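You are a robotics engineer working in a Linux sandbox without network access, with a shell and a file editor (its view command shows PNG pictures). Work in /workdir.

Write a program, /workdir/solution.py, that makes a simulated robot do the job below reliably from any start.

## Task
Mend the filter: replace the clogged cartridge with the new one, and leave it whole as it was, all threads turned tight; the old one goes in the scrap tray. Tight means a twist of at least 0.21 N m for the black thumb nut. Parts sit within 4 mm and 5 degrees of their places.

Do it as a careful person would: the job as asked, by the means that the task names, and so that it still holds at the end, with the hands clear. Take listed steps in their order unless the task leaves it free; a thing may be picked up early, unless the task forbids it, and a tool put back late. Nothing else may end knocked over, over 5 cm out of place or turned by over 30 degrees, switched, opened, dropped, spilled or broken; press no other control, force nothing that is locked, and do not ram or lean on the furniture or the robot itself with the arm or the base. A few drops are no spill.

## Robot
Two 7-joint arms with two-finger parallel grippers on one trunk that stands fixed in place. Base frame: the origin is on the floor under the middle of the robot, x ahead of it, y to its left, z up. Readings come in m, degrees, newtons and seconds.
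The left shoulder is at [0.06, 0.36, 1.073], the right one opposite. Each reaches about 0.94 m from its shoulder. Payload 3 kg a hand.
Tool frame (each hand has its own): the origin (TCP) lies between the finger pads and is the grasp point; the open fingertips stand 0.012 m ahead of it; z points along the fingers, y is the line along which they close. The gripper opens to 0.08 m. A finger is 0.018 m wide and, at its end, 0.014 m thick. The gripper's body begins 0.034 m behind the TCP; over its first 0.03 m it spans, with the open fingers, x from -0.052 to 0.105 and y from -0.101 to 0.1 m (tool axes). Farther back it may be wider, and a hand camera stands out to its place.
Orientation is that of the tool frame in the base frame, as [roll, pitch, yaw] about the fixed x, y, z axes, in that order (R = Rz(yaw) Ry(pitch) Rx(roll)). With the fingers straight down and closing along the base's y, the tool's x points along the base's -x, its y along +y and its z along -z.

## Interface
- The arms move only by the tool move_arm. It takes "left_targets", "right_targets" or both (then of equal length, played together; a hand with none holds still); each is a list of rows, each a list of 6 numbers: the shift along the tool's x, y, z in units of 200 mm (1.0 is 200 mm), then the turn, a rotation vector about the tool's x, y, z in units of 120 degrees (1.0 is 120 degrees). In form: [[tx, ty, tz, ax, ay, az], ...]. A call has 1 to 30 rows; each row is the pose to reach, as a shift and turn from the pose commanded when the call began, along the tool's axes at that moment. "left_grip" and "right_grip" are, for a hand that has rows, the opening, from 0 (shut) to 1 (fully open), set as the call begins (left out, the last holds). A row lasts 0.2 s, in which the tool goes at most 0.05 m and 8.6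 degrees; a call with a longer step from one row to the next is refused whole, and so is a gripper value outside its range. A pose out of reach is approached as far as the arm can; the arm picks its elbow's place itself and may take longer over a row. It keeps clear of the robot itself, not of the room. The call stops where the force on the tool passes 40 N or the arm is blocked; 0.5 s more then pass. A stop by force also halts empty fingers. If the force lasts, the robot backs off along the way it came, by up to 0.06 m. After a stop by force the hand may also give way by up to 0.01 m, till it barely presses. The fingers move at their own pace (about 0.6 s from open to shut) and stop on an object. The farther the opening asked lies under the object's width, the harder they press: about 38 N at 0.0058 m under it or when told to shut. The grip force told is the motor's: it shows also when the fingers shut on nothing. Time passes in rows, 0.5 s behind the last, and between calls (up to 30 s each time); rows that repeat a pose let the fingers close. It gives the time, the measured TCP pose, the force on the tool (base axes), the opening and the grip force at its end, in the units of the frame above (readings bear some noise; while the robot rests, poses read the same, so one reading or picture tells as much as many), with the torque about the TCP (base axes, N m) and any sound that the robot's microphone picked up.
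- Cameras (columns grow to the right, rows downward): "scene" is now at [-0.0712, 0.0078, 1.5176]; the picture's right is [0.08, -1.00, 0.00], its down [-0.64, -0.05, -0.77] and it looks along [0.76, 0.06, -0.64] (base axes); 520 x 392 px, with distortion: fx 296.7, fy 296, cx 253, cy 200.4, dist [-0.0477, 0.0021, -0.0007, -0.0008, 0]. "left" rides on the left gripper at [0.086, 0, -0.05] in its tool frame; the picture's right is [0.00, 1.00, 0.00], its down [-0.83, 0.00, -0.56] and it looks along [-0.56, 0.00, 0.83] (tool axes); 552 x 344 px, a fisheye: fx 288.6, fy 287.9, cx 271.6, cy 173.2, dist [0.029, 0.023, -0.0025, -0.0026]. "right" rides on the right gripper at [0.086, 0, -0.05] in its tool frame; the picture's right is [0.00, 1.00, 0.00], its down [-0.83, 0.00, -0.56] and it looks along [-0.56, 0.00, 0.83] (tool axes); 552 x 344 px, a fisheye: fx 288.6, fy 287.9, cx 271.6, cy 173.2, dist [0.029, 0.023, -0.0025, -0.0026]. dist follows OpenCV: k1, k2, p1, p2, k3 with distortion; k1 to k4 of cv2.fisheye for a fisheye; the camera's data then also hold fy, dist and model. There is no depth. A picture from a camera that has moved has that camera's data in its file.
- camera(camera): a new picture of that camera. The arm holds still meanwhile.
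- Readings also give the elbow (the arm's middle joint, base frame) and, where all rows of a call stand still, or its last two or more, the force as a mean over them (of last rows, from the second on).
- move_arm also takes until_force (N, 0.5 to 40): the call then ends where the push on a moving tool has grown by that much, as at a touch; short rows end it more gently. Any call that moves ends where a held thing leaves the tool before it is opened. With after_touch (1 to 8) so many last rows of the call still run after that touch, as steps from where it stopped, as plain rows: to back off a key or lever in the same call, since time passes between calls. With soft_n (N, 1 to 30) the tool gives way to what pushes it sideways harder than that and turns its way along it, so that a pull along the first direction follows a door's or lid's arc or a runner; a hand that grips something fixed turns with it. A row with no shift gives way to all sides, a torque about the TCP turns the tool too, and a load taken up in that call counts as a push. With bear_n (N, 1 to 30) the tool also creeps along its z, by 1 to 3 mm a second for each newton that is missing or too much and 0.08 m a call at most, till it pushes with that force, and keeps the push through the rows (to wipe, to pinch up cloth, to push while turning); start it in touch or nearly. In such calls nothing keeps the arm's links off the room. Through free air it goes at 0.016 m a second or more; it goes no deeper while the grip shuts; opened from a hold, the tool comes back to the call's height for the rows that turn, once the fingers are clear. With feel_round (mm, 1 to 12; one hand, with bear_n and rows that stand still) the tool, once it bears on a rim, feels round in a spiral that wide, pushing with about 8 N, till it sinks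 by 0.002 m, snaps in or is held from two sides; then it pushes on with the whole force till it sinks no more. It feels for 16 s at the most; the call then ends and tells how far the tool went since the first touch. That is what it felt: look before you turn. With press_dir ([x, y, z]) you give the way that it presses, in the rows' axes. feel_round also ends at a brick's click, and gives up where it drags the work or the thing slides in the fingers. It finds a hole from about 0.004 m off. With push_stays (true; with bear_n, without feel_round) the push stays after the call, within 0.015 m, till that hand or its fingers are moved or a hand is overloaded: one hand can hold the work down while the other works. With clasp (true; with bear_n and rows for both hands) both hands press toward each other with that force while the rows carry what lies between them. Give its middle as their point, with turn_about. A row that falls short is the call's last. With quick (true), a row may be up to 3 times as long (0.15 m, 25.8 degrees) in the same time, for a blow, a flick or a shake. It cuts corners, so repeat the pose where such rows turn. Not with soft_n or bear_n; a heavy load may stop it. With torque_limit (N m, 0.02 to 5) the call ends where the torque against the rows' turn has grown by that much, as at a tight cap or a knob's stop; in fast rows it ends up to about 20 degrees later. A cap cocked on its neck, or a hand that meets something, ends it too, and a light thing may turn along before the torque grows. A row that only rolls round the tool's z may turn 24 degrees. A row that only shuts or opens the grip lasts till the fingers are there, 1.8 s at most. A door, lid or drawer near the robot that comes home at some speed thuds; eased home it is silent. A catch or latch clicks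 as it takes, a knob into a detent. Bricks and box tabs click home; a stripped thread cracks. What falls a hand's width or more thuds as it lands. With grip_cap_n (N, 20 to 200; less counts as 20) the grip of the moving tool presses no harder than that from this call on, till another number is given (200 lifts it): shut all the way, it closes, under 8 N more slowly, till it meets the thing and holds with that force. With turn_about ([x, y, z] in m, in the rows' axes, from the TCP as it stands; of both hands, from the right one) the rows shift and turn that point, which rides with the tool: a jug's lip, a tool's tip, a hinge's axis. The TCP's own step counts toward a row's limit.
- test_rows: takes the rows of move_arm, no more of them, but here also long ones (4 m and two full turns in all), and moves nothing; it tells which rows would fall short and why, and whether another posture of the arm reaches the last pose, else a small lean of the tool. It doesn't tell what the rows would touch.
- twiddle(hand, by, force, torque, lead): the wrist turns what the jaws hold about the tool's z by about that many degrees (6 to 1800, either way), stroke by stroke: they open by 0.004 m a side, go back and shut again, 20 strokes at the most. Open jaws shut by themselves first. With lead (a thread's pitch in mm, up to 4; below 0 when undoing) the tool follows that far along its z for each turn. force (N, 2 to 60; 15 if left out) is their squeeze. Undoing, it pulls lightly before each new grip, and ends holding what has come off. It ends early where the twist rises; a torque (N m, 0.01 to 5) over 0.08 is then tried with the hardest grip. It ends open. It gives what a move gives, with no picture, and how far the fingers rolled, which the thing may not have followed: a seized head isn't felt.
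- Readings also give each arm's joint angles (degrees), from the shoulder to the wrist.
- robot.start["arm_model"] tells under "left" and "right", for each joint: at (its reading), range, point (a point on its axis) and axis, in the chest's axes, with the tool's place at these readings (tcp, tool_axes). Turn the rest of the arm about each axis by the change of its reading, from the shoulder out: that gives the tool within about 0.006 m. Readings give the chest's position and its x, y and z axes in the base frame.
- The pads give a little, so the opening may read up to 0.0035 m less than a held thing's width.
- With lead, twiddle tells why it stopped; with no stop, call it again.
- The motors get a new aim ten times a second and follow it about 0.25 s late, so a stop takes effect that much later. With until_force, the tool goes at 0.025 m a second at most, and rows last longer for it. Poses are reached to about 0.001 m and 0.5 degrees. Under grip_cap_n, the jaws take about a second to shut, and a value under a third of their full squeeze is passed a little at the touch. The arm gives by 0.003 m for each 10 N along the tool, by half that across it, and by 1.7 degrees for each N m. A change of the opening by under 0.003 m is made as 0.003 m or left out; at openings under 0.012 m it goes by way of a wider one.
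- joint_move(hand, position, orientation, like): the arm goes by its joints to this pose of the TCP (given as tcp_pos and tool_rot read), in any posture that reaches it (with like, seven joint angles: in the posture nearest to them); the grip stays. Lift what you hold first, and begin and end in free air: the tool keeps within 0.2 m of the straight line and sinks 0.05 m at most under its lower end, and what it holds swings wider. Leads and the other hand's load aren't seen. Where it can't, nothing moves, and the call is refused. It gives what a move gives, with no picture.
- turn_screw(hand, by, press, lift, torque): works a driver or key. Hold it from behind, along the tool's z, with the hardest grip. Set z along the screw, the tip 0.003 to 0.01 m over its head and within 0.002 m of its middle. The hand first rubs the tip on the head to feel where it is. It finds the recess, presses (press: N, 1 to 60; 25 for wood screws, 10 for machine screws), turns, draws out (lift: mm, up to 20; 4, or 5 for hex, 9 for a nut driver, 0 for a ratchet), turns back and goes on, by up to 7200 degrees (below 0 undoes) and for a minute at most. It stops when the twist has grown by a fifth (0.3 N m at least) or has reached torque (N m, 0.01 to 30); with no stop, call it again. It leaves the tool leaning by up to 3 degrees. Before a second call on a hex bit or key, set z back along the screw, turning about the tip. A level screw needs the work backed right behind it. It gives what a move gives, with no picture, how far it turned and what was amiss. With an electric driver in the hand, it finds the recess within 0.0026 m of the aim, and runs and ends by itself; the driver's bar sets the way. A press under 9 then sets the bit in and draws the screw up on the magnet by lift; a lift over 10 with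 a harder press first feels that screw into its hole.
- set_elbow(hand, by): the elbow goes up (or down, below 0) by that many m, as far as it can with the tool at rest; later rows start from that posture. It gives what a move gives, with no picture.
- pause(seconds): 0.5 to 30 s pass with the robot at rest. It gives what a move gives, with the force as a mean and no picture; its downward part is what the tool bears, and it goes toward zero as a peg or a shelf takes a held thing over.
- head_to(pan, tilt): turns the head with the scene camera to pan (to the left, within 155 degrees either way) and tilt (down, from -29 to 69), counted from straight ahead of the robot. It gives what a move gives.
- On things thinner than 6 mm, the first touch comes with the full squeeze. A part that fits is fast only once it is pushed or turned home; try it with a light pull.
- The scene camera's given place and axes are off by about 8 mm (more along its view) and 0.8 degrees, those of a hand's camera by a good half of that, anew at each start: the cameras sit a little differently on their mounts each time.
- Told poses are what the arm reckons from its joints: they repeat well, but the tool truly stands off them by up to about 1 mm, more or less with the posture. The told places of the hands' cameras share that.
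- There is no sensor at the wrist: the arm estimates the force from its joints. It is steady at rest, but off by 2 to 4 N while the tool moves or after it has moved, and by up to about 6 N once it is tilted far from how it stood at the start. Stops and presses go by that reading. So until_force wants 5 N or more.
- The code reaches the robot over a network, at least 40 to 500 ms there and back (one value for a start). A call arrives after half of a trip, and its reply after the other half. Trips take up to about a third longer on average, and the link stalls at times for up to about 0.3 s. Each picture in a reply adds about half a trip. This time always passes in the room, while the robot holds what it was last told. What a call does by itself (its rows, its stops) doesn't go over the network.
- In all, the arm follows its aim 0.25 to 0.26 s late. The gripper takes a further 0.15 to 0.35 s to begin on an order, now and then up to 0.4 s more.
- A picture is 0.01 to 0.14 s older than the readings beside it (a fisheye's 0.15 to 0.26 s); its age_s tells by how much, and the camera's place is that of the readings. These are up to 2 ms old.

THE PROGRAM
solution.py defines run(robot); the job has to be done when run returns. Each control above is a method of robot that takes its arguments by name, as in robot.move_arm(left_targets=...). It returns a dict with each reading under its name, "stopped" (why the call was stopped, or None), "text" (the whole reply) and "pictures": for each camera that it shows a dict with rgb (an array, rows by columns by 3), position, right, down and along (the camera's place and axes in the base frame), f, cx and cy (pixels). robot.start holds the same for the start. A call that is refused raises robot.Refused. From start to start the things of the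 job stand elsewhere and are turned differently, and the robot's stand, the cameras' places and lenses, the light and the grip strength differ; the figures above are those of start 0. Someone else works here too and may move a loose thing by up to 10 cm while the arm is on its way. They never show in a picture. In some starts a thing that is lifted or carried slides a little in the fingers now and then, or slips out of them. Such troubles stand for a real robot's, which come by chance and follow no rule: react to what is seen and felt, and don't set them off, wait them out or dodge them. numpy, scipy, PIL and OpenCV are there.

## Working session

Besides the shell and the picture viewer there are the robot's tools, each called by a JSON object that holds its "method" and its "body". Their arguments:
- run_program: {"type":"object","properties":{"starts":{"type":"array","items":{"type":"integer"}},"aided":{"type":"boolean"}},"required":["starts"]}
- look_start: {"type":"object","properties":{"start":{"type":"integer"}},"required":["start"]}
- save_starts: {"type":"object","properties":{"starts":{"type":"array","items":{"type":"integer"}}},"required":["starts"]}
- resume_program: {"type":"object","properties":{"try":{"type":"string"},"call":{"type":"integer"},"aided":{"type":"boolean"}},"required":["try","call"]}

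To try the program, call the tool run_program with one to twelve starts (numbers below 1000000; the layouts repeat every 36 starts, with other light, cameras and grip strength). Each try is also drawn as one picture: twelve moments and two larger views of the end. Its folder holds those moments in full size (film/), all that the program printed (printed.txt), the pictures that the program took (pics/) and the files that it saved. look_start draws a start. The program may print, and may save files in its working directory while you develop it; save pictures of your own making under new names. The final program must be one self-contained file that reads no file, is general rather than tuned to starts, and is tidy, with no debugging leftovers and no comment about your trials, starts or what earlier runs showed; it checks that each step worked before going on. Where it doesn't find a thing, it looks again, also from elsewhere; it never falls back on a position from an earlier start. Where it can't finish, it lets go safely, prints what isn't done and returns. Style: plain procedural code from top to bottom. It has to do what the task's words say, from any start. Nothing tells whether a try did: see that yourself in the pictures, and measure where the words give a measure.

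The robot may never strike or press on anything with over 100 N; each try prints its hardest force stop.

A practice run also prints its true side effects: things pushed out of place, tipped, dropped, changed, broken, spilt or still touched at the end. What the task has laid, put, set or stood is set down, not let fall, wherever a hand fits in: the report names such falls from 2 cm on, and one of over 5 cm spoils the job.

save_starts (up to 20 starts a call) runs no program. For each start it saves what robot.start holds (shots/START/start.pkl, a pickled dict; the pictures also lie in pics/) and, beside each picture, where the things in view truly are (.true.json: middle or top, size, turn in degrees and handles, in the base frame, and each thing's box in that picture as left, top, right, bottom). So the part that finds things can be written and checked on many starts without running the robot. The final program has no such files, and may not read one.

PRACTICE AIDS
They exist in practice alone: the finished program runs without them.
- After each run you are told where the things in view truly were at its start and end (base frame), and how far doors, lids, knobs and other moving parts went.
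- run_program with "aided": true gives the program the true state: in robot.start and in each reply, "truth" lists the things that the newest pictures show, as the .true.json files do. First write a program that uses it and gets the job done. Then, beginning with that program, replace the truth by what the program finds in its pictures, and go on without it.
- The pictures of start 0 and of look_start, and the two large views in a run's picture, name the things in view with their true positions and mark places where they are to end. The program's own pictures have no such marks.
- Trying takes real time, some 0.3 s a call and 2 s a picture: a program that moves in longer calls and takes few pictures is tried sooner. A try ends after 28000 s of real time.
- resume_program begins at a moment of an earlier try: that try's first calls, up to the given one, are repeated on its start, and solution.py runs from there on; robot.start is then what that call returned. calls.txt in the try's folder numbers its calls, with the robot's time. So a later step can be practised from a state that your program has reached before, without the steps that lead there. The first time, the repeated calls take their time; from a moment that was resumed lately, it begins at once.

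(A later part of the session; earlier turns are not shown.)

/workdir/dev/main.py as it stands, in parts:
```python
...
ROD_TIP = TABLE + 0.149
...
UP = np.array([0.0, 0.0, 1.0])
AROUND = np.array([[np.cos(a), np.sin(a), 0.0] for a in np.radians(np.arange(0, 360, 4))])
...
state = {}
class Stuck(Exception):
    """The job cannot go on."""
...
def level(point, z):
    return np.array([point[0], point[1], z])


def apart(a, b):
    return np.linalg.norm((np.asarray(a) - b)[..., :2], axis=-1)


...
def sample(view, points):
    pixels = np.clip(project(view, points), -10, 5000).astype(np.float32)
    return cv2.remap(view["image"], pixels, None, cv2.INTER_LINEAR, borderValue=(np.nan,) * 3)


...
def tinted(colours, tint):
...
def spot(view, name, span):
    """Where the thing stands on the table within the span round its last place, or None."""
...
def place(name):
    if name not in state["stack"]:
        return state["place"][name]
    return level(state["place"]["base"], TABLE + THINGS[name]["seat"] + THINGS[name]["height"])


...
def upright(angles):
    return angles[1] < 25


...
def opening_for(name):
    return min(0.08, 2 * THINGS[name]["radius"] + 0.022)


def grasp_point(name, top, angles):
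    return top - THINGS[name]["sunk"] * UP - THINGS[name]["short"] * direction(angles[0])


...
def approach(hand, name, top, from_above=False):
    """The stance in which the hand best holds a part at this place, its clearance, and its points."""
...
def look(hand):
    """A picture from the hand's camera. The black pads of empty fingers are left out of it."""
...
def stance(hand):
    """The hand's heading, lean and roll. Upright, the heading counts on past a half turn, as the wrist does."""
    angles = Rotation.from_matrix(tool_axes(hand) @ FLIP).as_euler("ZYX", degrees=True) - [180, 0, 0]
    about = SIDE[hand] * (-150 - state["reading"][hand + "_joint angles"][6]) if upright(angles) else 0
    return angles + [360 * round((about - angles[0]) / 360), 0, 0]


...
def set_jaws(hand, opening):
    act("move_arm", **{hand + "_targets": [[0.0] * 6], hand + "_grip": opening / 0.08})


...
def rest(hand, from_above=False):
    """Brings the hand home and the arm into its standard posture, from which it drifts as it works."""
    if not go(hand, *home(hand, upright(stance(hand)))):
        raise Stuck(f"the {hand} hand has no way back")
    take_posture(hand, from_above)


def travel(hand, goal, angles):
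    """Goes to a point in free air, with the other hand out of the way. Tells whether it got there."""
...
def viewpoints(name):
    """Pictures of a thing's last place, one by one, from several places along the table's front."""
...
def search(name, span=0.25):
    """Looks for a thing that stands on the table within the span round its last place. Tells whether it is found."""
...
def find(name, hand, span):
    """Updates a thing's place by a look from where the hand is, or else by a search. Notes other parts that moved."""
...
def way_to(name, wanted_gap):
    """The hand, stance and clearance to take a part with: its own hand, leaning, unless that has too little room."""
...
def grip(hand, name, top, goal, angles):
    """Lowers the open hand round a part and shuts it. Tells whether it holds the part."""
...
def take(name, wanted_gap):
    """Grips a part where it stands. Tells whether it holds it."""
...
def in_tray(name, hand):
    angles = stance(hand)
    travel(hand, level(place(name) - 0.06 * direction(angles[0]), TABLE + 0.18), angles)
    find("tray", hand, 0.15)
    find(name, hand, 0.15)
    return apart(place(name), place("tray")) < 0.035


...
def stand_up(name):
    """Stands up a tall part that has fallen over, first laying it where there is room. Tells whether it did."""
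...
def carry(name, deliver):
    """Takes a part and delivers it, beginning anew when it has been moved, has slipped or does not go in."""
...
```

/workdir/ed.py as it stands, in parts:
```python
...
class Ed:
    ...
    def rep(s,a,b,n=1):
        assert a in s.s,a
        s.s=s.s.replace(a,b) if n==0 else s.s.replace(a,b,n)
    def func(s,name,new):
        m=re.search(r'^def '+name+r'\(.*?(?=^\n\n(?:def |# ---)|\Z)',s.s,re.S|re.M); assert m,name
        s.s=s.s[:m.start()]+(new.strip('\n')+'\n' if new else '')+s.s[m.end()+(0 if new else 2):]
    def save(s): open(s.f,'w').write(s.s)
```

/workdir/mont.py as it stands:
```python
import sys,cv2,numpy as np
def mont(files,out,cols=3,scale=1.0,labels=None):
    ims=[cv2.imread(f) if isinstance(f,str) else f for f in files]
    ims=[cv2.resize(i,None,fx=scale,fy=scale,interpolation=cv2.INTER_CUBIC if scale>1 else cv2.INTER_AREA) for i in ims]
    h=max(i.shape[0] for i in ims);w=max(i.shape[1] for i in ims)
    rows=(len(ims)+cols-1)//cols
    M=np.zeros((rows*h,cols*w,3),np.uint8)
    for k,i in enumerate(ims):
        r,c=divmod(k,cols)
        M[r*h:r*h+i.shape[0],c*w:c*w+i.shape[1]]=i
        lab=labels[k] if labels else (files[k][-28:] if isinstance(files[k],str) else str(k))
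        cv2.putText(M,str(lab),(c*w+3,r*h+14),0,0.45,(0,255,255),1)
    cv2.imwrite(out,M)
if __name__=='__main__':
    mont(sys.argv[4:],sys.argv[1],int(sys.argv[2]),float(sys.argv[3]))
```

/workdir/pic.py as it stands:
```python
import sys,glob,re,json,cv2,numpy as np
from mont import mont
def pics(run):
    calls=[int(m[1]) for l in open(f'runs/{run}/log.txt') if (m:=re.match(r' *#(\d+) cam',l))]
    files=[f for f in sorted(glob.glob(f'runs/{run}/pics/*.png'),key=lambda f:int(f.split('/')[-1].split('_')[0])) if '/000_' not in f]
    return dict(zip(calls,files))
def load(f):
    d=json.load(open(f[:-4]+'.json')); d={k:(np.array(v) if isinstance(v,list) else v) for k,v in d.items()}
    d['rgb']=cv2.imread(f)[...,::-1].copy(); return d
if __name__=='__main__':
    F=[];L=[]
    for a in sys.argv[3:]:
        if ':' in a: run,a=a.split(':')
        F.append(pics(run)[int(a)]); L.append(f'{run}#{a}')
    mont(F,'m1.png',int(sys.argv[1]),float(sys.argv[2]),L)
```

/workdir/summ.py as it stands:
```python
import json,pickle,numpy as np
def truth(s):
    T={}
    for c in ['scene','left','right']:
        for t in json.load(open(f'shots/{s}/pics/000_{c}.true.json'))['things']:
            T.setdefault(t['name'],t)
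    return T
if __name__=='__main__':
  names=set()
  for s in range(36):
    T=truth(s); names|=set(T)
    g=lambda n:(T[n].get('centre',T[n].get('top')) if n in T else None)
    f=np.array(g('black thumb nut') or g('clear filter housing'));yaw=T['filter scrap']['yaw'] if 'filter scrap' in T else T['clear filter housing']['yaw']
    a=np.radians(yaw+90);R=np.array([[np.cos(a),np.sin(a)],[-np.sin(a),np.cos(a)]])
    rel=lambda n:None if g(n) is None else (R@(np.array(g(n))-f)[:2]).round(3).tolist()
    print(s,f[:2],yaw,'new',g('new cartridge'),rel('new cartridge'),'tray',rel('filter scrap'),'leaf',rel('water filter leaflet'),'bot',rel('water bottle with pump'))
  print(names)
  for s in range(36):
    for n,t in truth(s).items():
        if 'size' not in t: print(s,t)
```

View /workdir/m2.png

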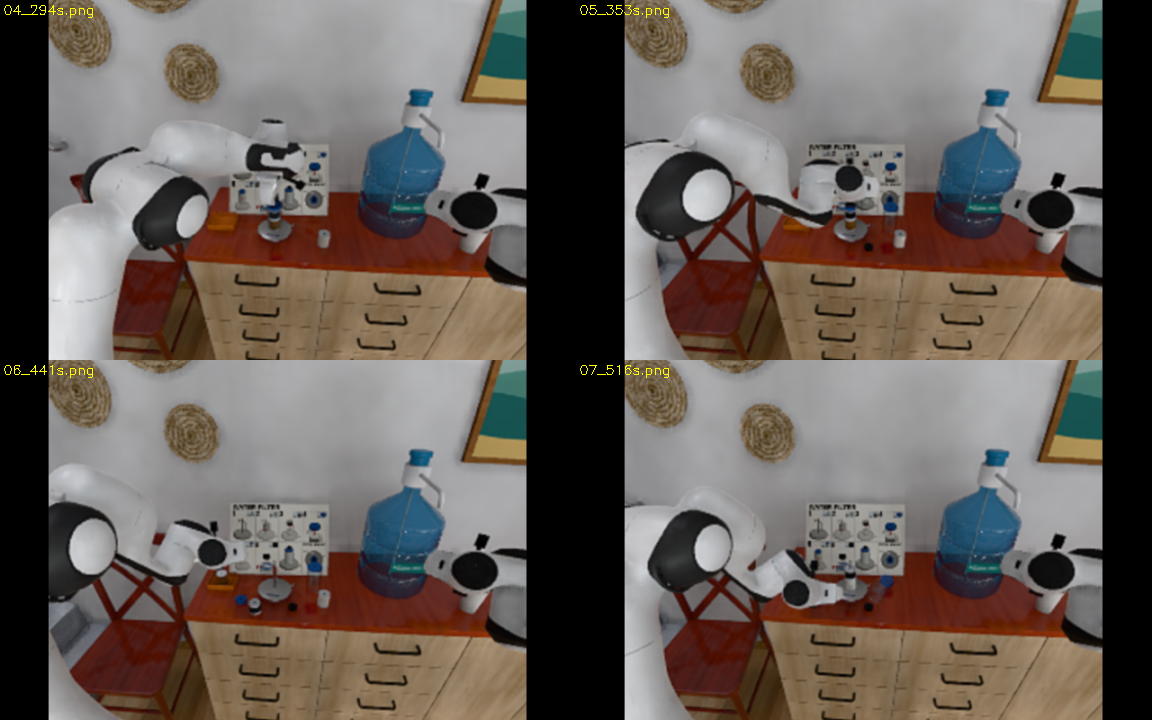

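```bash
cd /workdir; cat ed.py mk.sh; python3 - <<'E'
from ed import Ed
e=Ed()
e.func('search','''def search(name, span=0.25, votes=1):
    """Looks for a thing that stands within the span round its last place. Tells whether so many views agree on it."""
    sightings = []
    for view in viewpoints(name):
        found = spot(view, name, span)
        if found is not None:
            sightings.append(found)
            if np.sum(apart(sightings, found) < 0.012) >= votes:
                state["place"][name] = found
                return True
    return False


def locate(name, view, span):
    """Updates a thing's place by a picture, or else by a search. In a single view a lying part can seem to stand."""
    seen = spot(view, name, span)
    if seen is not None:
        state["place"][name] = seen
    return seen is not None or search(name, votes=2) or stand_up(name) or search(name, 0.6)
''')
e.func('find','''def find(name, hand, span):
    """Finds a thing, beginning with a look from where the hand is, and any other part that has left its place."""
    view = look(hand)
    vacated = [other for other in state["place"].keys() - {name, "base", "tray", *state["stack"]}
               if tinted(sample(view, place(other) + 0.01 * AROUND[None]), "wood").all()]
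    for other in vacated:
        locate(other, view, 0.12)
    if not locate(name, view, span):
        raise Stuck(f"the {name} is not to be found where a hand can take it")
''')
e.func('take','''def take(name, wanted_gap):
    """Grips a part where it stands, unless the looks on the way down show a change. Tells whether it holds it."""
    on_rod = name in state["stack"]
    known = dict(state["place"])
    hand, angles, gap = way_to(name, wanted_gap)
    rest(hand, upright(angles))
    set_jaws(hand, opening_for(name))
    for z in [ROD_TIP] if on_rod else [ROD_TIP, place(name)[2]]:
        hover = level(grasp_point(name, place(name), angles), z + 0.035)
        if gap > 0:
            travel(hand, hover, angles)
        find("base" if on_rod else name, hand, 0.03)
        if gap <= 0 or any(apart(state["place"][other], top) > 0.01 for other, top in known.items()):
            return False
    top = place(name)
    return travel(hand, hover, angles) and grip(hand, name, top, grasp_point(name, top, angles), angles)
''')
e.rep('''def in_tray(name, hand):
    angles = stance(hand)
''','''def in_tray(name, hand):
    angles = approach(hand, name, place("tray") + 0.03 * UP)[0]
''')
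e.rep('''    for _ in range(8):
        loose = name''','''    for _ in range(12):
        loose = name''')
e.rep('''        print("The filter is mended.")''','''        if not in_tray("clogged cartridge", "left"):
            carry("clogged cartridge", discard)
        print("The filter is mended.")''')
e.save()
E
diff dev/main_v4.py dev/main.py | head -120; awk 'length>120' dev/main.py
```

```text
import re
class Ed:
    def __init__(s,f='dev/main.py'): s.f=f; s.s=open(f).read()
    def rep(s,a,b,n=1):
        assert a in s.s,a
        s.s=s.s.replace(a,b) if n==0 else s.s.replace(a,b,n)
    def func(s,name,new):
        m=re.search(r'^def '+name+r'\(.*?(?=^\n\n(?:def |# ---)|\Z)',s.s,re.S|re.M); assert m,name
        s.s=s.s[:m.start()]+(new.strip('\n')+'\n' if new else '')+s.s[m.end()+(0 if new else 2):]
    def save(s): open(s.f,'w').write(s.s)
#!/bin/bash
cd /workdir; cat dev/main.py dev/logger.py > solution.py; python3 -c "import ast;ast.parse(open('solution.py').read())" && python3 -m pyflakes dev/main.py 2>/dev/null; wc -l dev/main.py
646,647c646,648
< def search(name, span=0.25):
<     """Looks for a thing that stands on the table within the span round its last place. Tells whether it is found."""
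---
> def search(name, span=0.25, votes=1):
>     """Looks for a thing that stands within the span round its last place. Tells whether so many views agree on it."""
>     sightings = []
651,652c652,655
<             state["place"][name] = found
<             return True
---
>             sightings.append(found)
>             if np.sum(apart(sightings, found) < 0.012) >= votes:
>                 state["place"][name] = found
>                 return True
656,663c659,660
< def find(name, hand, span):
<     """Updates a thing's place by a look from where the hand is, or else by a search. Notes other parts that moved."""
<     view = look(hand)
<     for other in state["place"].keys() - {name, "base", "tray", *state["stack"]}:
<         vacated = tinted(sample(view, place(other) + 0.01 * AROUND[None]), "wood").all()
<         seen = spot(view, other, 0.12) if vacated else None
<         if seen is not None:
<             state["place"][other] = seen
---
> def locate(name, view, span):
>     """Updates a thing's place by a picture, or else by a search. In a single view a lying part can seem to stand."""
667c664,674
<     elif not (search(name) or stand_up(name) or search(name, 0.6)):
---
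>     return seen is not None or search(name, votes=2) or stand_up(name) or search(name, 0.6)
> 
> 
> def find(name, hand, span):
>     """Finds a thing, beginning with a look from where the hand is, and any other part that has left its place."""
>     view = look(hand)
>     vacated = [other for other in state["place"].keys() - {name, "base", "tray", *state["stack"]}
>                if tinted(sample(view, place(other) + 0.01 * AROUND[None]), "wood").all()]
>     for other in vacated:
>         locate(other, view, 0.12)
>     if not locate(name, view, span):
787c794
<     """Grips a part where it stands. Tells whether it holds it."""
---
>     """Grips a part where it stands, unless the looks on the way down show a change. Tells whether it holds it."""
789c796
<     top = place(name)
---
>     known = dict(state["place"])
793,799c800,808
<     hover = level(grasp_point(name, top, angles), (ROD_TIP if on_rod else top[2]) + 0.035)
<     if gap > 0:
<         travel(hand, hover, angles)
<     find("base" if on_rod else name, hand, 0.03)
<     if gap <= 0 or apart(place(name), top) > 0.01 or not travel(hand, hover, angles):
<         return False
<     return grip(hand, name, place(name), grasp_point(name, place(name), angles), angles)
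---
>     for z in [ROD_TIP] if on_rod else [ROD_TIP, place(name)[2]]:
>         hover = level(grasp_point(name, place(name), angles), z + 0.035)
>         if gap > 0:
>             travel(hand, hover, angles)
>         find("base" if on_rod else name, hand, 0.03)
>         if gap <= 0 or any(apart(state["place"][other], top) > 0.01 for other, top in known.items()):
>             return False
>     top = place(name)
>     return travel(hand, hover, angles) and grip(hand, name, top, grasp_point(name, top, angles), angles)
858c867
<     angles = stance(hand)
---
>     angles = approach(hand, name, place("tray") + 0.03 * UP)[0]
1015c1024
<     for _ in range(8):
---
>     for _ in range(12):
1144a1154,1155
>         if not in_tray("clogged cartridge", "left"):
>             carry("clogged cartridge", discard)
```

```bash
cd /workdir; cp dev/main.py dev/main_v5.py; ./mk.sh; grep -n "^SLIP_P\|^TOPPLE_P" solution.py; tail -40 dev/fake.py; OMP_NUM_THREADS=1 timeout 560 python3 dev/fake.py 5 0 0 11 13 20 27 35 2>&1 | tail -20
```

```text
1161 dev/main.py
1194:SLIP_P = 0
1315:TOPPLE_P = 0
    def joint_move(s,hand,position,orientation,like):
        s.n+=1; M=R.from_euler('xyz',orientation,degrees=True).as_matrix(); q0=s.q[hand]; q1=kin.nearest(hand,like,np.array(position),M)
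        if np.linalg.norm(kin.err(hand,q1,np.array(position),M)[0])>.003: raise Refused('no posture')
        for t in np.linspace(0,1,2+int(abs(q1-q0).max()/4)):
            s.q[hand]=q0+t*(q1-q0)
            if s.held and s.held[0]==hand: x,Mx,_,_=kin.fk(hand,s.q[hand]); s.top[s.held[1]]=x+Mx@s.held[2]
            s.check(hand)
        s.mark('reset',-abs(q1-q0).max()/1000 if abs(q1-q0).max()<70 or abs(q0[4])>40 and abs(q1[4])>40 else 0); s.cmd[hand]=kin.fk(hand,q1)[:2]; s.t+=3; return s.read(None)
    def twiddle(s,hand,by,force,torque,lead):
        s.n+=1; s.t+=abs(by)/13; n='thumb nut'; x,M,_,_=kin.fk(hand,s.q[hand]); stopped=None; dz=-np.clip(by,-720,720)/360*abs(lead)/1000
        if np.linalg.norm((s.top[n]-x)[:2])>.003 or abs(s.top[n][2]-x[2])>.008 or M[2,2]>-.998: s.notes.append(f'twiddle off the nut #{s.n}')
        else:
            if by<0 and s.top[n][2]+dz>1.0095: stopped='it has come off its thread and is still held'; dz=1.013-s.top[n][2]
            if by>0 and s.top[n][2]+dz<1.002: stopped='the twist at the wrist rose to the torque asked for'; dz=1.002-s.top[n][2]
            s.top[n]=s.top[n]+dz*Z; s.tight=by>0 and bool(stopped)
        for k in np.linspace(0,1,9):
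            s.q[hand]=kin.step(hand,s.q[hand],x+dz*Z,M@R.from_euler('z',45*np.sin(2*np.pi*k),degrees=True).as_matrix()); s.check(hand)
        s.cmd[hand]=(x+dz*Z,M); s.gap[hand]=.048
        if by<0 and stopped: s.grip(hand,0)
        return dict(s.read(stopped),**{'fingers rolled':-dz/abs(lead)*360000})
    def verdict(s):
        ok=s.stack==['new cartridge','carbon block','sealing disc','housing','thumb nut'] and s.tight and np.linalg.norm((s.top['clogged cartridge']-s.tray)[:2])<.03 and not s.held
        lim={'J6':.005,'reset':-.05,'arms':.04,'trunk':.03}
        low=' '.join(f'{k}={v*1000:.0f}#{n}' for k,(v,n) in sorted(s.low.items(),key=lambda k:k[1]) if v<lim.get(k,.02 if k.endswith('A') else .003 if k in('rod','tray') else .001 if k=='table' else .009))
        return f"{'ok ' if ok else 'BAD'} t={s.t:.0f} n={s.n} {low} | {'; '.join(s.notes[:7])}"
def one(a):
    layout,seed,trouble=a; os.environ['OMP_NUM_THREADS']='1'; cv2.setNumThreads(1)
    import io,contextlib
    G={'__name__':'sol'}; d=f'runs/f{seed}_start{layout}'; os.makedirs(d,exist_ok=True)
    exec(compile(open('dev/main.py').read()+open('dev/logger.py').read().replace('"log.txt"',repr(d+'/log.txt')),'sol','exec'),G)
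    f=Fake(layout,seed,trouble); out=io.StringIO(); t0=time.time()
    with contextlib.redirect_stdout(out): G['run'](f)
    cv2.imwrite(d+'/last.png',f.lastpic[...,::-1])
    L=open(d+'/log.txt').read(); f.notes.insert(0,'takes %d searches %d'%(L.count('> take'),L.count('> search')))
    return f"{layout:2d} {f.verdict()} {out.getvalue().replace('The filter is mended.','').strip()[-400:]}".replace('\n',' ')+f' ({time.time()-t0:.0f}s)'
if __name__=='__main__':
    from multiprocessing import Pool
    seed,trouble=int(sys.argv[1]),float(sys.argv[2]); L=[int(a) for a in sys.argv[3:]] or range(36)
    with Pool(2) as p:
        for r in p.imap(one,[(l,seed,trouble) for l in L]): print(r,flush=True)
 0 ok  t=928 n=273 base=6#148 | takes 9 searches 0  (38s)
11 ok  t=919 n=273  | takes 9 searches 0  (40s)
13 ok  t=927 n=277  | takes 9 searches 0  (41s)
20 ok  t=920 n=270  | takes 9 searches 0  (37s)
27 ok  t=917 n=272  | takes 9 searches 0  (42s)
35 ok  t=916 n=272  | takes 9 searches 0  (40s)
```

{"method": "run_program", "body": {"starts": [180,182,185,187,191,193,195,198,200,204,209,213]}}

```text
start 180: the program ran to its end; ended at 58 s after 29 calls; force stops 0; side effects: none; picture: runs/024_start180/film.png
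truly, at the start (base frame, m): new cartridge middle [0.807, -0.16, 0.876], turned -47.0 degrees; black carbon block middle [0.754, -0.024, 0.946], turned -45.0 degrees; blue sealing disc middle [0.754, -0.024, 0.972], turned -45.0 degrees; clear filter housing middle [0.754, -0.024, 0.929], turned -45.0 degrees; black thumb nut middle [0.754, -0.024, 0.993], turned -45.0 degrees; clogged cartridge middle [0.754, -0.024, 0.9], turned -45.0 degrees; filter scrap top [0.627, 0.153, 0.854], turned -45.0 degrees; scrap tray middle [0.627, 0.153, 0.863], turned -45.0 degrees
truly, at the end (base frame, m): new cartridge middle [0.807, -0.16, 0.876], turned -47.0 degrees; black carbon block middle [0.754, -0.024, 0.946], turned -45.0 degrees; blue sealing disc middle [0.754, -0.024, 0.972], turned -45.0 degrees; clear filter housing middle [0.754, -0.024, 0.929], turned -45.0 degrees; black thumb nut middle [0.754, -0.024, 0.993], turned -45.0 degrees; clogged cartridge middle [0.754, -0.024, 0.9], turned -45.0 degrees; filter scrap top [0.627, 0.153, 0.854], turned -45.0 degrees; scrap tray middle [0.627, 0.153, 0.863], turned -45.0 degrees
truly, parts that move: top beach drawer slides from 0 (shut) to 290 (open) mm: 0 at the start, 0 to 0 on the way, 0 at the end; water bottle pump slides from 0 (shut) to 22 (open) mm: -0 at the start, -0 to -0 on the way, -0 at the end
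The filter is not mended: the left hand's camera does not make out the filter. On the rod: clogged cartridge, carbon block, sealing disc, housing, thumb nut.

start 182: the program ran to its end; ended at 903 s after 284 calls; force stops 0; side effects: none; picture: runs/024_start182/film.png
truly, at the start (base frame, m): new cartridge middle [0.665, -0.222, 0.876], turned -12.0 degrees; black carbon block middle [0.766, -0.05, 0.946], turned -90.0 degrees; blue sealing disc middle [0.766, -0.05, 0.972], turned -90.0 degrees; clear filter housing middle [0.766, -0.05, 0.929], turned -90.0 degrees; black thumb nut middle [0.766, -0.05, 0.993], turned -90.0 degrees; clogged cartridge middle [0.766, -0.05, 0.9], turned -90.0 degrees; filter scrap top [0.801, 0.165, 0.854], turned -90.0 degrees; water filter base middle [0.766, -0.05, 0.925], turned -90.0 degrees; water bottle with pump middle [0.848, -0.52, 1.09], turned -90.0 degrees
truly, at the end (base frame, m): new cartridge middle [0.767, -0.05, 0.9], turned -8.0 degrees; black carbon block middle [0.767, -0.05, 0.946], turned -89.0 degrees; blue sealing disc middle [0.766, -0.05, 0.972], turned -80.0 degrees; clear filter housing middle [0.766, -0.05, 0.929], turned -86.0 degrees; black thumb nut middle [0.766, -0.05, 0.993], turned -144.0 degrees; clogged cartridge middle [0.801, 0.165, 0.88], turned -68.0 degrees; filter scrap top [0.801, 0.165, 0.854], turned -90.0 degrees; water bottle with pump middle [0.848, -0.52, 1.09], turned -90.0 degrees
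truly, parts that move: top beach drawer slides from 0 (shut) to 290 (open) mm: 0 at the start, 0 to 0 on the way, 0 at the end; second beach drawer slides from 0 (shut) to 290 (open) mm: 0 at the start, 0 to 0 on the way, 0 at the end; top table linen drawer slides from 0 (shut) to 290 (open) mm: 0 at the start, 0 to 0 on the way, 0 at the end
The filter is mended.

start 185: the program ran to its end; ended at 917 s after 310 calls; force stops 0; side effects: none; picture: runs/024_start185/film.png
truly, at the start (base frame, m): new cartridge middle [0.72, -0.171, 0.876], turned -47.0 degrees; black carbon block middle [0.716, 0.05, 0.946], turned -90.0 degrees; blue sealing disc middle [0.716, 0.05, 0.972], turned -90.0 degrees; clear filter housing middle [0.716, 0.05, 0.929], turned -90.0 degrees; black thumb nut middle [0.716, 0.05, 0.993], turned -90.0 degrees; clogged cartridge middle [0.716, 0.05, 0.9], turned -90.0 degrees; filter scrap top [0.751, 0.265, 0.854], turned -90.0 degrees; water bottle with pump middle [0.798, -0.42, 1.09], turned -90.0 degrees; scrap tray middle [0.751, 0.265, 0.863], turned -90.0 degrees
truly, at the end (base frame, m): new cartridge middle [0.716, 0.05, 0.9], turned -30.0 degrees; black carbon block middle [0.717, 0.05, 0.946], turned -108.0 degrees; blue sealing disc middle [0.716, 0.05, 0.972], turned -104.0 degrees; clear filter housing middle [0.717, 0.05, 0.929], turned -91.0 degrees; black thumb nut middle [0.716, 0.05, 0.993], turned -4.0 degrees; clogged cartridge middle [0.75, 0.262, 0.88], turned -73.0 degrees; filter scrap top [0.751, 0.265, 0.854], turned -90.0 degrees; water bottle with pump middle [0.798, -0.42, 1.09], turned -90.0 degrees; scrap tray middle [0.751, 0.265, 0.863], turned -90.0 degrees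; water bottle pump middle [0.836, -0.42, 1.365], slid to -0.0 (shut 0.0, open 0.022)
truly, parts that move: top beach drawer slides from 0 (shut) to 290 (open) mm: 0 at the start, 0 to 0 on the way, 0 at the end; second beach drawer slides from 0 (shut) to 290 (open) mm: 0 at the start, 0 to 0 on the way, 0 at the end; top table linen drawer slides from 0 (shut) to 290 (open) mm: 0 at the start, 0 to 0 on the way, 0 at the end; second table linen drawer slides from 0 (shut) to 290 (open) mm: 0 at the start, 0 to 0 on the way, 0 at the end; water bottle pump slides from 0 (shut) to 22 (open) mm: -0 at the start, -0 to -0 on the way, -0 at the end
The carbon block slipped out of the fingers.
The filter is mended.

start 187: the program ran to its end; ended at 1016 s after 316 calls; force stops 0; side effects: none; picture: runs/024_start187/film.png
truly, at the start (base frame, m): new cartridge middle [0.658, -0.199, 0.876], turned -129.0 degrees; black carbon block middle [0.716, -0.05, 0.946], turned -90.0 degrees; blue sealing disc middle [0.716, -0.05, 0.972], turned -90.0 degrees; clear filter housing middle [0.716, -0.05, 0.929], turned -90.0 degrees; black thumb nut middle [0.716, -0.05, 0.993], turned -90.0 degrees; clogged cartridge middle [0.716, -0.05, 0.9], turned -90.0 degrees; filter scrap top [0.751, 0.165, 0.854], turned -90.0 degrees; water bottle with pump middle [0.798, -0.52, 1.09], turned -90.0 degrees; scrap tray middle [0.751, 0.165, 0.863], turned -90.0 degrees; water filter base middle [0.716, -0.05, 0.925], turned -90.0 degrees
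truly, at the end (base frame, m): new cartridge middle [0.716, -0.049, 0.9], turned -106.0 degrees; black carbon block middle [0.716, -0.05, 0.946], turned 170.0 degrees; blue sealing disc middle [0.717, -0.05, 0.972], turned -81.0 degrees; clear filter housing middle [0.716, -0.051, 0.929], turned -89.0 degrees; black thumb nut middle [0.716, -0.05, 0.993], turned -149.0 degrees; clogged cartridge middle [0.749, 0.165, 0.88], turned -92.0 degrees; filter scrap top [0.751, 0.165, 0.854], turned -90.0 degrees; water bottle with pump middle [0.798, -0.52, 1.09], turned -90.0 degrees; scrap tray middle [0.751, 0.165, 0.863], turned -90.0 degrees; water bottle pump middle [0.836, -0.52, 1.365], slid to -0.0 (shut 0.0, open 0.022)
truly, parts that move: top beach drawer slides from 0 (shut) to 290 (open) mm: 0 at the start, 0 to 0 on the way, 0 at the end; second beach drawer slides from 0 (shut) to 290 (open) mm: 0 at the start, 0 to 0 on the way, 0 at the end; top table linen drawer slides from 0 (shut) to 290 (open) mm: 0 at the start, 0 to 0 on the way, 0 at the end; water bottle pump slides from 0 (shut) to 22 (open) mm: -0 at the start, -0 to -0 on the way, -0 at the end
The filter is mended.

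start 191: the program ran to its end; ended at 883 s after 286 calls; force stops 0; side effects: none; picture: runs/024_start191/film.png
truly, at the start (base frame, m): new cartridge middle [0.665, -0.085, 0.876], turned 138.0 degrees; black carbon block middle [0.716, 0.1, 0.946], turned -90.0 degrees; blue sealing disc middle [0.716, 0.1, 0.972], turned -90.0 degrees; clear filter housing middle [0.716, 0.1, 0.929], turned -90.0 degrees; black thumb nut middle [0.716, 0.1, 0.993], turned -90.0 degrees; clogged cartridge middle [0.716, 0.1, 0.9], turned -90.0 degrees; filter scrap top [0.751, 0.315, 0.854], turned -90.0 degrees; water bottle with pump middle [0.798, -0.37, 1.09], turned -90.0 degrees; water bottle pump middle [0.836, -0.37, 1.365], slid to -0.0 (shut 0.0, open 0.022); water filter base middle [0.716, 0.1, 0.925], turned -90.0 degrees
truly, at the end (base frame, m): new cartridge middle [0.717, 0.1, 0.9], turned 149.0 degrees; black carbon block middle [0.716, 0.099, 0.946], turned -90.0 degrees; blue sealing disc middle [0.715, 0.099, 0.972], turned -90.0 degrees; clear filter housing middle [0.716, 0.1, 0.929], turned -90.0 degrees; black thumb nut middle [0.716, 0.1, 0.993], turned 23.0 degrees; clogged cartridge middle [0.748, 0.315, 0.88], turned -72.0 degrees; filter scrap top [0.751, 0.315, 0.854], turned -90.0 degrees; water bottle with pump middle [0.798, -0.37, 1.09], turned -90.0 degrees; scrap tray middle [0.751, 0.315, 0.863], turned -90.0 degrees; water bottle pump middle [0.836, -0.37, 1.365], slid to -0.0 (shut 0.0, open 0.022)
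truly, parts that move: water bottle pump slides from 0 (shut) to 22 (open) mm: -0 at the start, -0 to -0 on the way, -0 at the end; top beach drawer slides from 0 (shut) to 290 (open) mm: 0 at the start, 0 to 0 on the way, 0 at the end; second beach drawer slides from 0 (shut) to 290 (open) mm: 0 at the start, 0 to 0 on the way, 0 at the end; top table linen drawer slides from 0 (shut) to 290 (open) mm: 0 at the start, 0 to 0 on the way, 0 at the end
The filter is mended.

start 193: the program ran to its end; ended at 946 s after 295 calls; force stops 0; side effects: none; picture: runs/024_start193/film.png
truly, at the start (base frame, m): new cartridge middle [0.795, -0.185, 0.876], turned -42.0 degrees; black carbon block middle [0.716, 0.1, 0.946], turned -90.0 degrees; blue sealing disc middle [0.716, 0.1, 0.972], turned -90.0 degrees; clear filter housing middle [0.716, 0.1, 0.929], turned -90.0 degrees; black thumb nut middle [0.716, 0.1, 0.993], turned -90.0 degrees; clogged cartridge middle [0.716, 0.1, 0.9], turned -90.0 degrees; filter scrap top [0.751, 0.315, 0.854], turned -90.0 degrees; scrap tray middle [0.751, 0.315, 0.863], turned -90.0 degrees; water bottle with pump middle [0.798, -0.37, 1.09], turned -90.0 degrees; water filter base middle [0.716, 0.1, 0.925], turned -90.0 degrees
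truly, at the end (base frame, m): new cartridge middle [0.716, 0.099, 0.9], turned -2.0 degrees; black carbon block middle [0.716, 0.1, 0.946], turned -90.0 degrees; blue sealing disc middle [0.716, 0.1, 0.972], turned -91.0 degrees; clear filter housing middle [0.716, 0.1, 0.929], turned -90.0 degrees; black thumb nut middle [0.716, 0.1, 0.993], turned -10.0 degrees; clogged cartridge middle [0.75, 0.316, 0.88], turned -73.0 degrees; filter scrap top [0.751, 0.315, 0.854], turned -90.0 degrees; water bottle with pump middle [0.798, -0.37, 1.09], turned -90.0 degrees; scrap tray middle [0.751, 0.315, 0.863], turned -90.0 degrees; water bottle pump middle [0.836, -0.37, 1.365], slid to -0.0 (shut 0.0, open 0.022)
truly, parts that move: top beach drawer slides from 0 (shut) to 290 (open) mm: 0 at the start, 0 to 0 on the way, 0 at the end; second beach drawer slides from 0 (shut) to 290 (open) mm: 0 at the start, 0 to 0 on the way, 0 at the end; top table linen drawer slides from 0 (shut) to 290 (open) mm: 0 at the start, 0 to 0 on the way, 0 at the end; second table linen drawer slides from 0 (shut) to 290 (open) mm: 0 at the start, 0 to 0 on the way, 0 at the end; water bottle pump slides from 0 (shut) to 22 (open) mm: -0 at the start, -0 to -0 on the way, -0 at the end
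The filter is mended.

start 195: the program ran to its end; ended at 941 s after 290 calls; force stops 0; side effects: none; picture: runs/024_start195/film.png
truly, at the start (base frame, m): new cartridge middle [0.83, -0.215, 0.876], turned 68.0 degrees; black carbon block middle [0.766, 0.05, 0.946], turned -90.0 degrees; clear filter housing middle [0.766, 0.05, 0.929], turned -90.0 degrees; black thumb nut middle [0.766, 0.05, 0.993], turned -90.0 degrees; clogged cartridge middle [0.766, 0.05, 0.9], turned -90.0 degrees; filter scrap top [0.801, 0.265, 0.854], turned -90.0 degrees
truly, at the end (base frame, m): new cartridge middle [0.766, 0.05, 0.9], turned 100.0 degrees; black carbon block middle [0.766, 0.05, 0.946], turned -94.0 degrees; blue sealing disc middle [0.766, 0.05, 0.972], turned -91.0 degrees; clear filter housing middle [0.766, 0.05, 0.929], turned -90.0 degrees; black thumb nut middle [0.766, 0.05, 0.993], turned -13.0 degrees; clogged cartridge middle [0.801, 0.266, 0.88], turned -78.0 degrees; filter scrap top [0.801, 0.265, 0.854], turned -90.0 degrees; water bottle with pump middle [0.848, -0.42, 1.09], turned -90.0 degrees; scrap tray middle [0.801, 0.265, 0.863], turned -90.0 degrees; water bottle pump middle [0.886, -0.42, 1.365], slid to -0.0 (shut 0.0, open 0.022)
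truly, parts that move: water bottle pump slides from 0 (shut) to 22 (open) mm: -0 at the start, -0 to -0 on the way, -0 at the end; top beach drawer slides from 0 (shut) to 290 (open) mm: 0 at the start, 0 to 0 on the way, 0 at the end; second beach drawer slides from 0 (shut) to 290 (open) mm: 0 at the start, 0 to 0 on the way, 0 at the end; top table linen drawer slides from 0 (shut) to 290 (open) mm: 0 at the start, 0 to 0 on the way, 0 at the end; second table linen drawer slides from 0 (shut) to 290 (open) mm: 0 at the start, 0 to 0 on the way, 0 at the end
The filter is mended.

start 198: the program ran to its end; ended at 986 s after 311 calls; force stops 0; side effects: none; picture: runs/024_start198/film.png
truly, at the start (base frame, m): new cartridge middle [0.87, -0.316, 0.876], turned 158.0 degrees; black carbon block middle [0.716, -0.05, 0.946], turned -90.0 degrees; blue sealing disc middle [0.716, -0.05, 0.972], turned -90.0 degrees; clear filter housing middle [0.716, -0.05, 0.929], turned -90.0 degrees; black thumb nut middle [0.716, -0.05, 0.993], turned -90.0 degrees; clogged cartridge middle [0.716, -0.05, 0.9], turned -90.0 degrees; filter scrap top [0.751, 0.165, 0.854], turned -90.0 degrees; scrap tray middle [0.751, 0.165, 0.863], turned -90.0 degrees; water filter base middle [0.716, -0.05, 0.925], turned -90.0 degrees; water bottle with pump middle [0.798, -0.52, 1.09], turned -90.0 degrees
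truly, at the end (base frame, m): new cartridge middle [0.716, -0.049, 0.9], turned -38.0 degrees; black carbon block middle [0.716, -0.05, 0.946], turned -90.0 degrees; blue sealing disc middle [0.716, -0.05, 0.972], turned -73.0 degrees; clear filter housing middle [0.716, -0.049, 0.929], turned -90.0 degrees; black thumb nut middle [0.716, -0.05, 0.993], turned -152.0 degrees; clogged cartridge middle [0.751, 0.163, 0.88], turned -62.0 degrees; filter scrap top [0.751, 0.165, 0.854], turned -90.0 degrees; water bottle with pump middle [0.798, -0.52, 1.09], turned -90.0 degrees; scrap tray middle [0.751, 0.165, 0.863], turned -90.0 degrees; water bottle pump middle [0.836, -0.52, 1.365], slid to -0.0 (shut 0.0, open 0.022)
truly, parts that move: water bottle pump slides from 0 (shut) to 22 (open) mm: -0 at the start, -0 to -0 on the way, -0 at the end; top beach drawer slides from 0 (shut) to 290 (open) mm: 0 at the start, 0 to 0 on the way, 0 at the end; top table linen drawer slides from 0 (shut) to 290 (open) mm: 0 at the start, 0 to 0 on the way, 0 at the end; second beach drawer slides from 0 (shut) to 290 (open) mm: 0 at the start, 0 to 0 on the way, 0 at the end; second table linen drawer slides from 0 (shut) to 290 (open) mm: 0 at the start, 0 to 0 on the way, 0 at the end
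The filter is mended.

start 200: the program ran to its end; ended at 963 s after 300 calls; force stops 0; side effects: none; picture: runs/024_start200/film.png
truly, at the start (base frame, m): new cartridge middle [0.696, -0.103, 0.876], turned 3.0 degrees; black carbon block middle [0.766, 0.05, 0.946], turned -90.0 degrees; blue sealing disc middle [0.766, 0.05, 0.972], turned -90.0 degrees; clear filter housing middle [0.766, 0.05, 0.929], turned -90.0 degrees; black thumb nut middle [0.766, 0.05, 0.993], turned -90.0 degrees; clogged cartridge middle [0.766, 0.05, 0.9], turned -90.0 degrees; filter scrap top [0.801, 0.265, 0.854], turned -90.0 degrees; scrap tray middle [0.801, 0.265, 0.863], turned -90.0 degrees; water filter base middle [0.766, 0.05, 0.925], turned -90.0 degrees; water bottle with pump middle [0.848, -0.42, 1.09], turned -90.0 degrees
truly, at the end (base frame, m): new cartridge middle [0.767, 0.05, 0.9], turned 5.0 degrees; black carbon block middle [0.767, 0.05, 0.946], turned -89.0 degrees; blue sealing disc middle [0.766, 0.049, 0.972], turned -91.0 degrees; clear filter housing middle [0.767, 0.05, 0.929], turned -90.0 degrees; black thumb nut middle [0.766, 0.05, 0.993], turned 50.0 degrees; clogged cartridge middle [0.8, 0.265, 0.88], turned -68.0 degrees; filter scrap top [0.801, 0.265, 0.854], turned -90.0 degrees; water bottle with pump middle [0.848, -0.42, 1.09], turned -90.0 degrees; scrap tray middle [0.801, 0.265, 0.863], turned -90.0 degrees; water bottle pump middle [0.886, -0.42, 1.365], slid to -0.0 (shut 0.0, open 0.022)
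truly, parts that move: top beach drawer slides from 0 (shut) to 290 (open) mm: 0 at the start, 0 to 0 on the way, 0 at the end; second beach drawer slides from 0 (shut) to 290 (open) mm: 0 at the start, 0 to 0 on the way, 0 at the end; top table linen drawer slides from 0 (shut) to 290 (open) mm: 0 at the start, 0 to 0 on the way, 0 at the end; water bottle pump slides from 0 (shut) to 22 (open) mm: -0 at the start, -0 to -0 on the way, -0 at the end
The filter is mended.

start 204: the program ran to its end; ended at 890 s after 292 calls; force stops 0; side effects: none; picture: runs/024_start204/film.png
truly, at the start (base frame, m): new cartridge middle [0.804, -0.06, 0.876], turned -54.0 degrees; black carbon block middle [0.766, 0.1, 0.946], turned -90.0 degrees; blue sealing disc middle [0.766, 0.1, 0.972], turned -90.0 degrees; clear filter housing middle [0.766, 0.1, 0.929], turned -90.0 degrees; black thumb nut middle [0.766, 0.1, 0.993], turned -90.0 degrees; clogged cartridge middle [0.766, 0.1, 0.9], turned -90.0 degrees; filter scrap top [0.801, 0.315, 0.854], turned -90.0 degrees; water bottle with pump middle [0.848, -0.37, 1.09], turned -90.0 degrees
truly, at the end (base frame, m): new cartridge middle [0.766, 0.1, 0.9], turned -43.0 degrees; black carbon block middle [0.766, 0.1, 0.946], turned -91.0 degrees; blue sealing disc middle [0.767, 0.1, 0.972], turned -91.0 degrees; clear filter housing middle [0.766, 0.1, 0.929], turned -130.0 degrees; black thumb nut middle [0.766, 0.1, 0.993], turned -16.0 degrees; clogged cartridge middle [0.798, 0.316, 0.88], turned -73.0 degrees; filter scrap top [0.801, 0.315, 0.854], turned -90.0 degrees; water bottle with pump middle [0.848, -0.37, 1.09], turned -90.0 degrees; scrap tray middle [0.801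, 0.315, 0.863], turned -90.0 degrees
truly, parts that move: top beach drawer slides from 0 (shut) to 290 (open) mm: 0 at the start, 0 to 0 on the way, 0 at the end; top table linen drawer slides from 0 (shut) to 290 (open) mm: 0 at the start, 0 to 0 on the way, 0 at the end; second beach drawer slides from 0 (shut) to 290 (open) mm: 0 at the start, 0 to 0 on the way, 0 at the end
The filter is mended.

start 209: the program ran to its end; ended at 871 s after 292 calls; force stops 0; side effects: none; picture: runs/024_start209/film.png
truly, at the start (base frame, m): new cartridge middle [0.743, -0.077, 0.876], turned 25.0 degrees; black carbon block middle [0.766, 0.05, 0.946], turned -90.0 degrees; blue sealing disc middle [0.766, 0.05, 0.972], turned -90.0 degrees; clear filter housing middle [0.766, 0.05, 0.929], turned -90.0 degrees; black thumb nut middle [0.766, 0.05, 0.993], turned -90.0 degrees; clogged cartridge middle [0.766, 0.05, 0.9], turned -90.0 degrees; filter scrap top [0.801, 0.265, 0.854], turned -90.0 degrees; scrap tray middle [0.801, 0.265, 0.863], turned -90.0 degrees
truly, at the end (base frame, m): new cartridge middle [0.767, 0.05, 0.9], turned 44.0 degrees; black carbon block middle [0.766, 0.051, 0.946], turned -90.0 degrees; blue sealing disc middle [0.767, 0.051, 0.972], turned -91.0 degrees; clear filter housing middle [0.767, 0.05, 0.929], turned -90.0 degrees; black thumb nut middle [0.766, 0.05, 0.993], turned -27.0 degrees; clogged cartridge middle [0.799, 0.264, 0.88], turned -61.0 degrees; filter scrap top [0.801, 0.265, 0.854], turned -90.0 degrees; water bottle with pump middle [0.848, -0.42, 1.09], turned -90.0 degrees; scrap tray middle [0.801, 0.265, 0.863], turned -90.0 degrees; water bottle pump middle [0.886, -0.42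, 1.365], slid to -0.0 (shut 0.0, open 0.022)
truly, parts that move: top beach drawer slides from 0 (shut) to 290 (open) mm: 0 at the start, 0 to 0 on the way, 0 at the end; second beach drawer slides from 0 (shut) to 290 (open) mm: 0 at the start, 0 to 0 on the way, 0 at the end; top table linen drawer slides from 0 (shut) to 290 (open) mm: 0 at the start, 0 to 0 on the way, 0 at the end; water bottle pump slides from 0 (shut) to 22 (open) mm: -0 at the start, -0 to -0 on the way, -0 at the end
The filter is mended.

start 213: the program ran to its end; ended at 906 s after 314 calls; force stops 0; side effects: none; picture: runs/024_start213/film.png
truly, at the start (base frame, m): new cartridge middle [0.66, -0.13, 0.876], turned -123.0 degrees; black carbon block middle [0.716, 0.05, 0.946], turned -90.0 degrees; blue sealing disc middle [0.716, 0.05, 0.972], turned -90.0 degrees; clear filter housing middle [0.716, 0.05, 0.929], turned -90.0 degrees; black thumb nut middle [0.716, 0.05, 0.993], turned -90.0 degrees; clogged cartridge middle [0.716, 0.05, 0.9], turned -90.0 degrees; filter scrap top [0.751, 0.265, 0.854], turned -90.0 degrees; scrap tray middle [0.751, 0.265, 0.863], turned -90.0 degrees; water filter base middle [0.716, 0.05, 0.925], turned -90.0 degrees; water filter leaflet middle [0.911, 0.095, 0.983], turned -90.0 degrees
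truly, at the end (base frame, m): new cartridge middle [0.716, 0.049, 0.9], turned -123.0 degrees; black carbon block middle [0.716, 0.05, 0.946], turned 65.0 degrees; blue sealing disc middle [0.716, 0.049, 0.972], turned -91.0 degrees; clear filter housing middle [0.715, 0.05, 0.929], turned -84.0 degrees; black thumb nut middle [0.716, 0.05, 0.993], turned 21.0 degrees; clogged cartridge middle [0.749, 0.265, 0.88], turned -72.0 degrees; filter scrap top [0.751, 0.265, 0.854], turned -90.0 degrees; water bottle with pump middle [0.798, -0.42, 1.09], turned -90.0 degrees; scrap tray middle [0.751, 0.265, 0.863], turned -90.0 degrees; water bottle pump middle [0.836, -0.42, 1.365], slid to -0.0 (shut 0.0, open 0.022)
truly, parts that move: top beach drawer slides from 0 (shut) to 290 (open) mm: 0 at the start, 0 to 0 on the way, 0 at the end; second beach drawer slides from 0 (shut) to 290 (open) mm: 0 at the start, 0 to 0 on the way, 0 at the end; top table linen drawer slides from 0 (shut) to 290 (open) mm: 0 at the start, 0 to 0 on the way, 0 at the end; water bottle pump slides from 0 (shut) to 22 (open) mm: -0 at the start, -0 to -0 on the way, -0 at the end
The filter is mended.
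```

```bash
cd /workdir; python3 lg.py 024_start180 n; python3 anom.py 024; python3 - <<'E'
from pic import *
p=pics('024_start180'); print(list(p))
mont(list(p.values()),'m1.png',3,0.8,[str(k) for k in p])
E
```

```text
> survey
 #1 mv L rows=3 t=1 [0.4798 0.2081 1.2521] h180.0 l-0.1 gap80.1 Tz0.07 F [0,0,-1]
 #2 mv L rows=10 t=4 [0.4800 0.4398 1.1097] h180.0 l0.0 gap80.1 Tz0.14 F [0,0,-1]
 #4 cam left  #5 mv R rows=2 t=7 [0.4798 -0.2528 1.1837] h-180.1 l0.0 gap80.1 Tz0.07 F [0,0,1]
 #6 mv R rows=7 t=9 [0.4799 -0.4410 1.1111] h-180.1 l0.1 gap80.1 Tz0.12 F [-1,0,1]
 #8 cam right  > chart (view,view,view,view)
 < chart {} [0.7480 -0.0200 0.8675] 44 0.372 -0.234
 > calibrate left
  #9 joint_move L position=(0.520,0.440,1.110) orientation=(180.000,-57.000,36.000) like=(-9,-29,-1,154) t=14 [0.5198 0.4398 1.1100] h35.5 l57.0 gap80.1  F [0,0,0]
  #10 mv L rows=17 t=19 [0.6597 -0.0242 1.0913] h3.9 l57.0 gap80.1  F [1,0,-2]
  #12 cam left   = spot base None
 < calibrate {} [0.7480 -0.0200 0.8675] 44 0.372 -0.234
 > search base 0.450
  #13 mv L rows=17 t=25 [0.5219 0.4401 1.1112] h36.1 l57.2 gap80.1  F [0,0,-2]
  #14 joint_move R position=(0.520,-0.440,1.110) orientation=(180.000,-57.000,-36.000) like=(-9,-29,-1,154) t=28 [0.5200 -0.4396 1.1102] h-36.1 l57.2 gap80.1  F [-3,0,-1]
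  #15 mv R rows=11 t=31 [0.6316 -0.1327 1.0694] h-5.3 l56.7 gap80.1  F [-2,1,-2]
  #17 cam right   = spot base None
  #18 mv R rows=5 t=35 [0.5484 -0.0462 1.1101] h6.0 l56.9 gap80.1  F [-2,0,-2]
  #20 cam right   = spot base None
  #21 mv R rows=14 t=40 [0.5202 -0.4402 1.1080] h-36.4 l56.9 gap80.1  F [-2,1,-1]
  #22 mv L rows=13 t=44 [0.4227 0.0832 1.1085] h-10.5 l56.9 gap80.1  F [1,0,0]
  #24 cam left   = spot base None
  #25 mv L rows=13 t=49 [0.5206 0.4401 1.1114] h36.3 l57.1 gap80.1  F [-1,-1,-1]
  #26 mv R rows=12 t=52 [0.8406 -0.3501 1.1088] h-25.7 l57.0 gap80.1  F [-2,1,-2]
  #28 cam right   = spot base None
 < search False
! survey Stuck("the left hand's camera does not make out the filter")
> give_up
#29 mv R rows=12 t=58 [0.5198 -0.4393 1.1089] h-36.2 l56.8 gap80.1  F [-1,1,-2]
END t=58
024_start180 
     #12[survey] search base 0.450
024_start182 7 7 7 11 1 1 0
     #248[nut on] STOP stopped in row 3 (right hand): it sank and bears again, or is held fro
024_start185 7 7 7 2 1 0 0
     #105[block park] STOP stopped in row 11 (left hand): the held thing left the tool; the comma
     #105[block park] lift Slipped()
024_start187 7 7 7 1 1 1 1
024_start191 7 7 7 2 1 1 0
024_start193 7 7 7 2 1 1 1
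024_start195 7 7 7 2 1 1 1
024_start198 7 7 7 2 1 1 1
     #251[housing on] feel
024_start200 7 7 7 2 1 1 1
     #262[nut on] STOP stopped in row 3 (left hand): it sank and bears again, or is held from
024_start204 7 7 7 11 1 1 1
024_start209 7 7 7 13 1 1 0
024_start213 7 7 7 2 1 1 0
[4, 8, 12, 17, 20, 24, 28]
```

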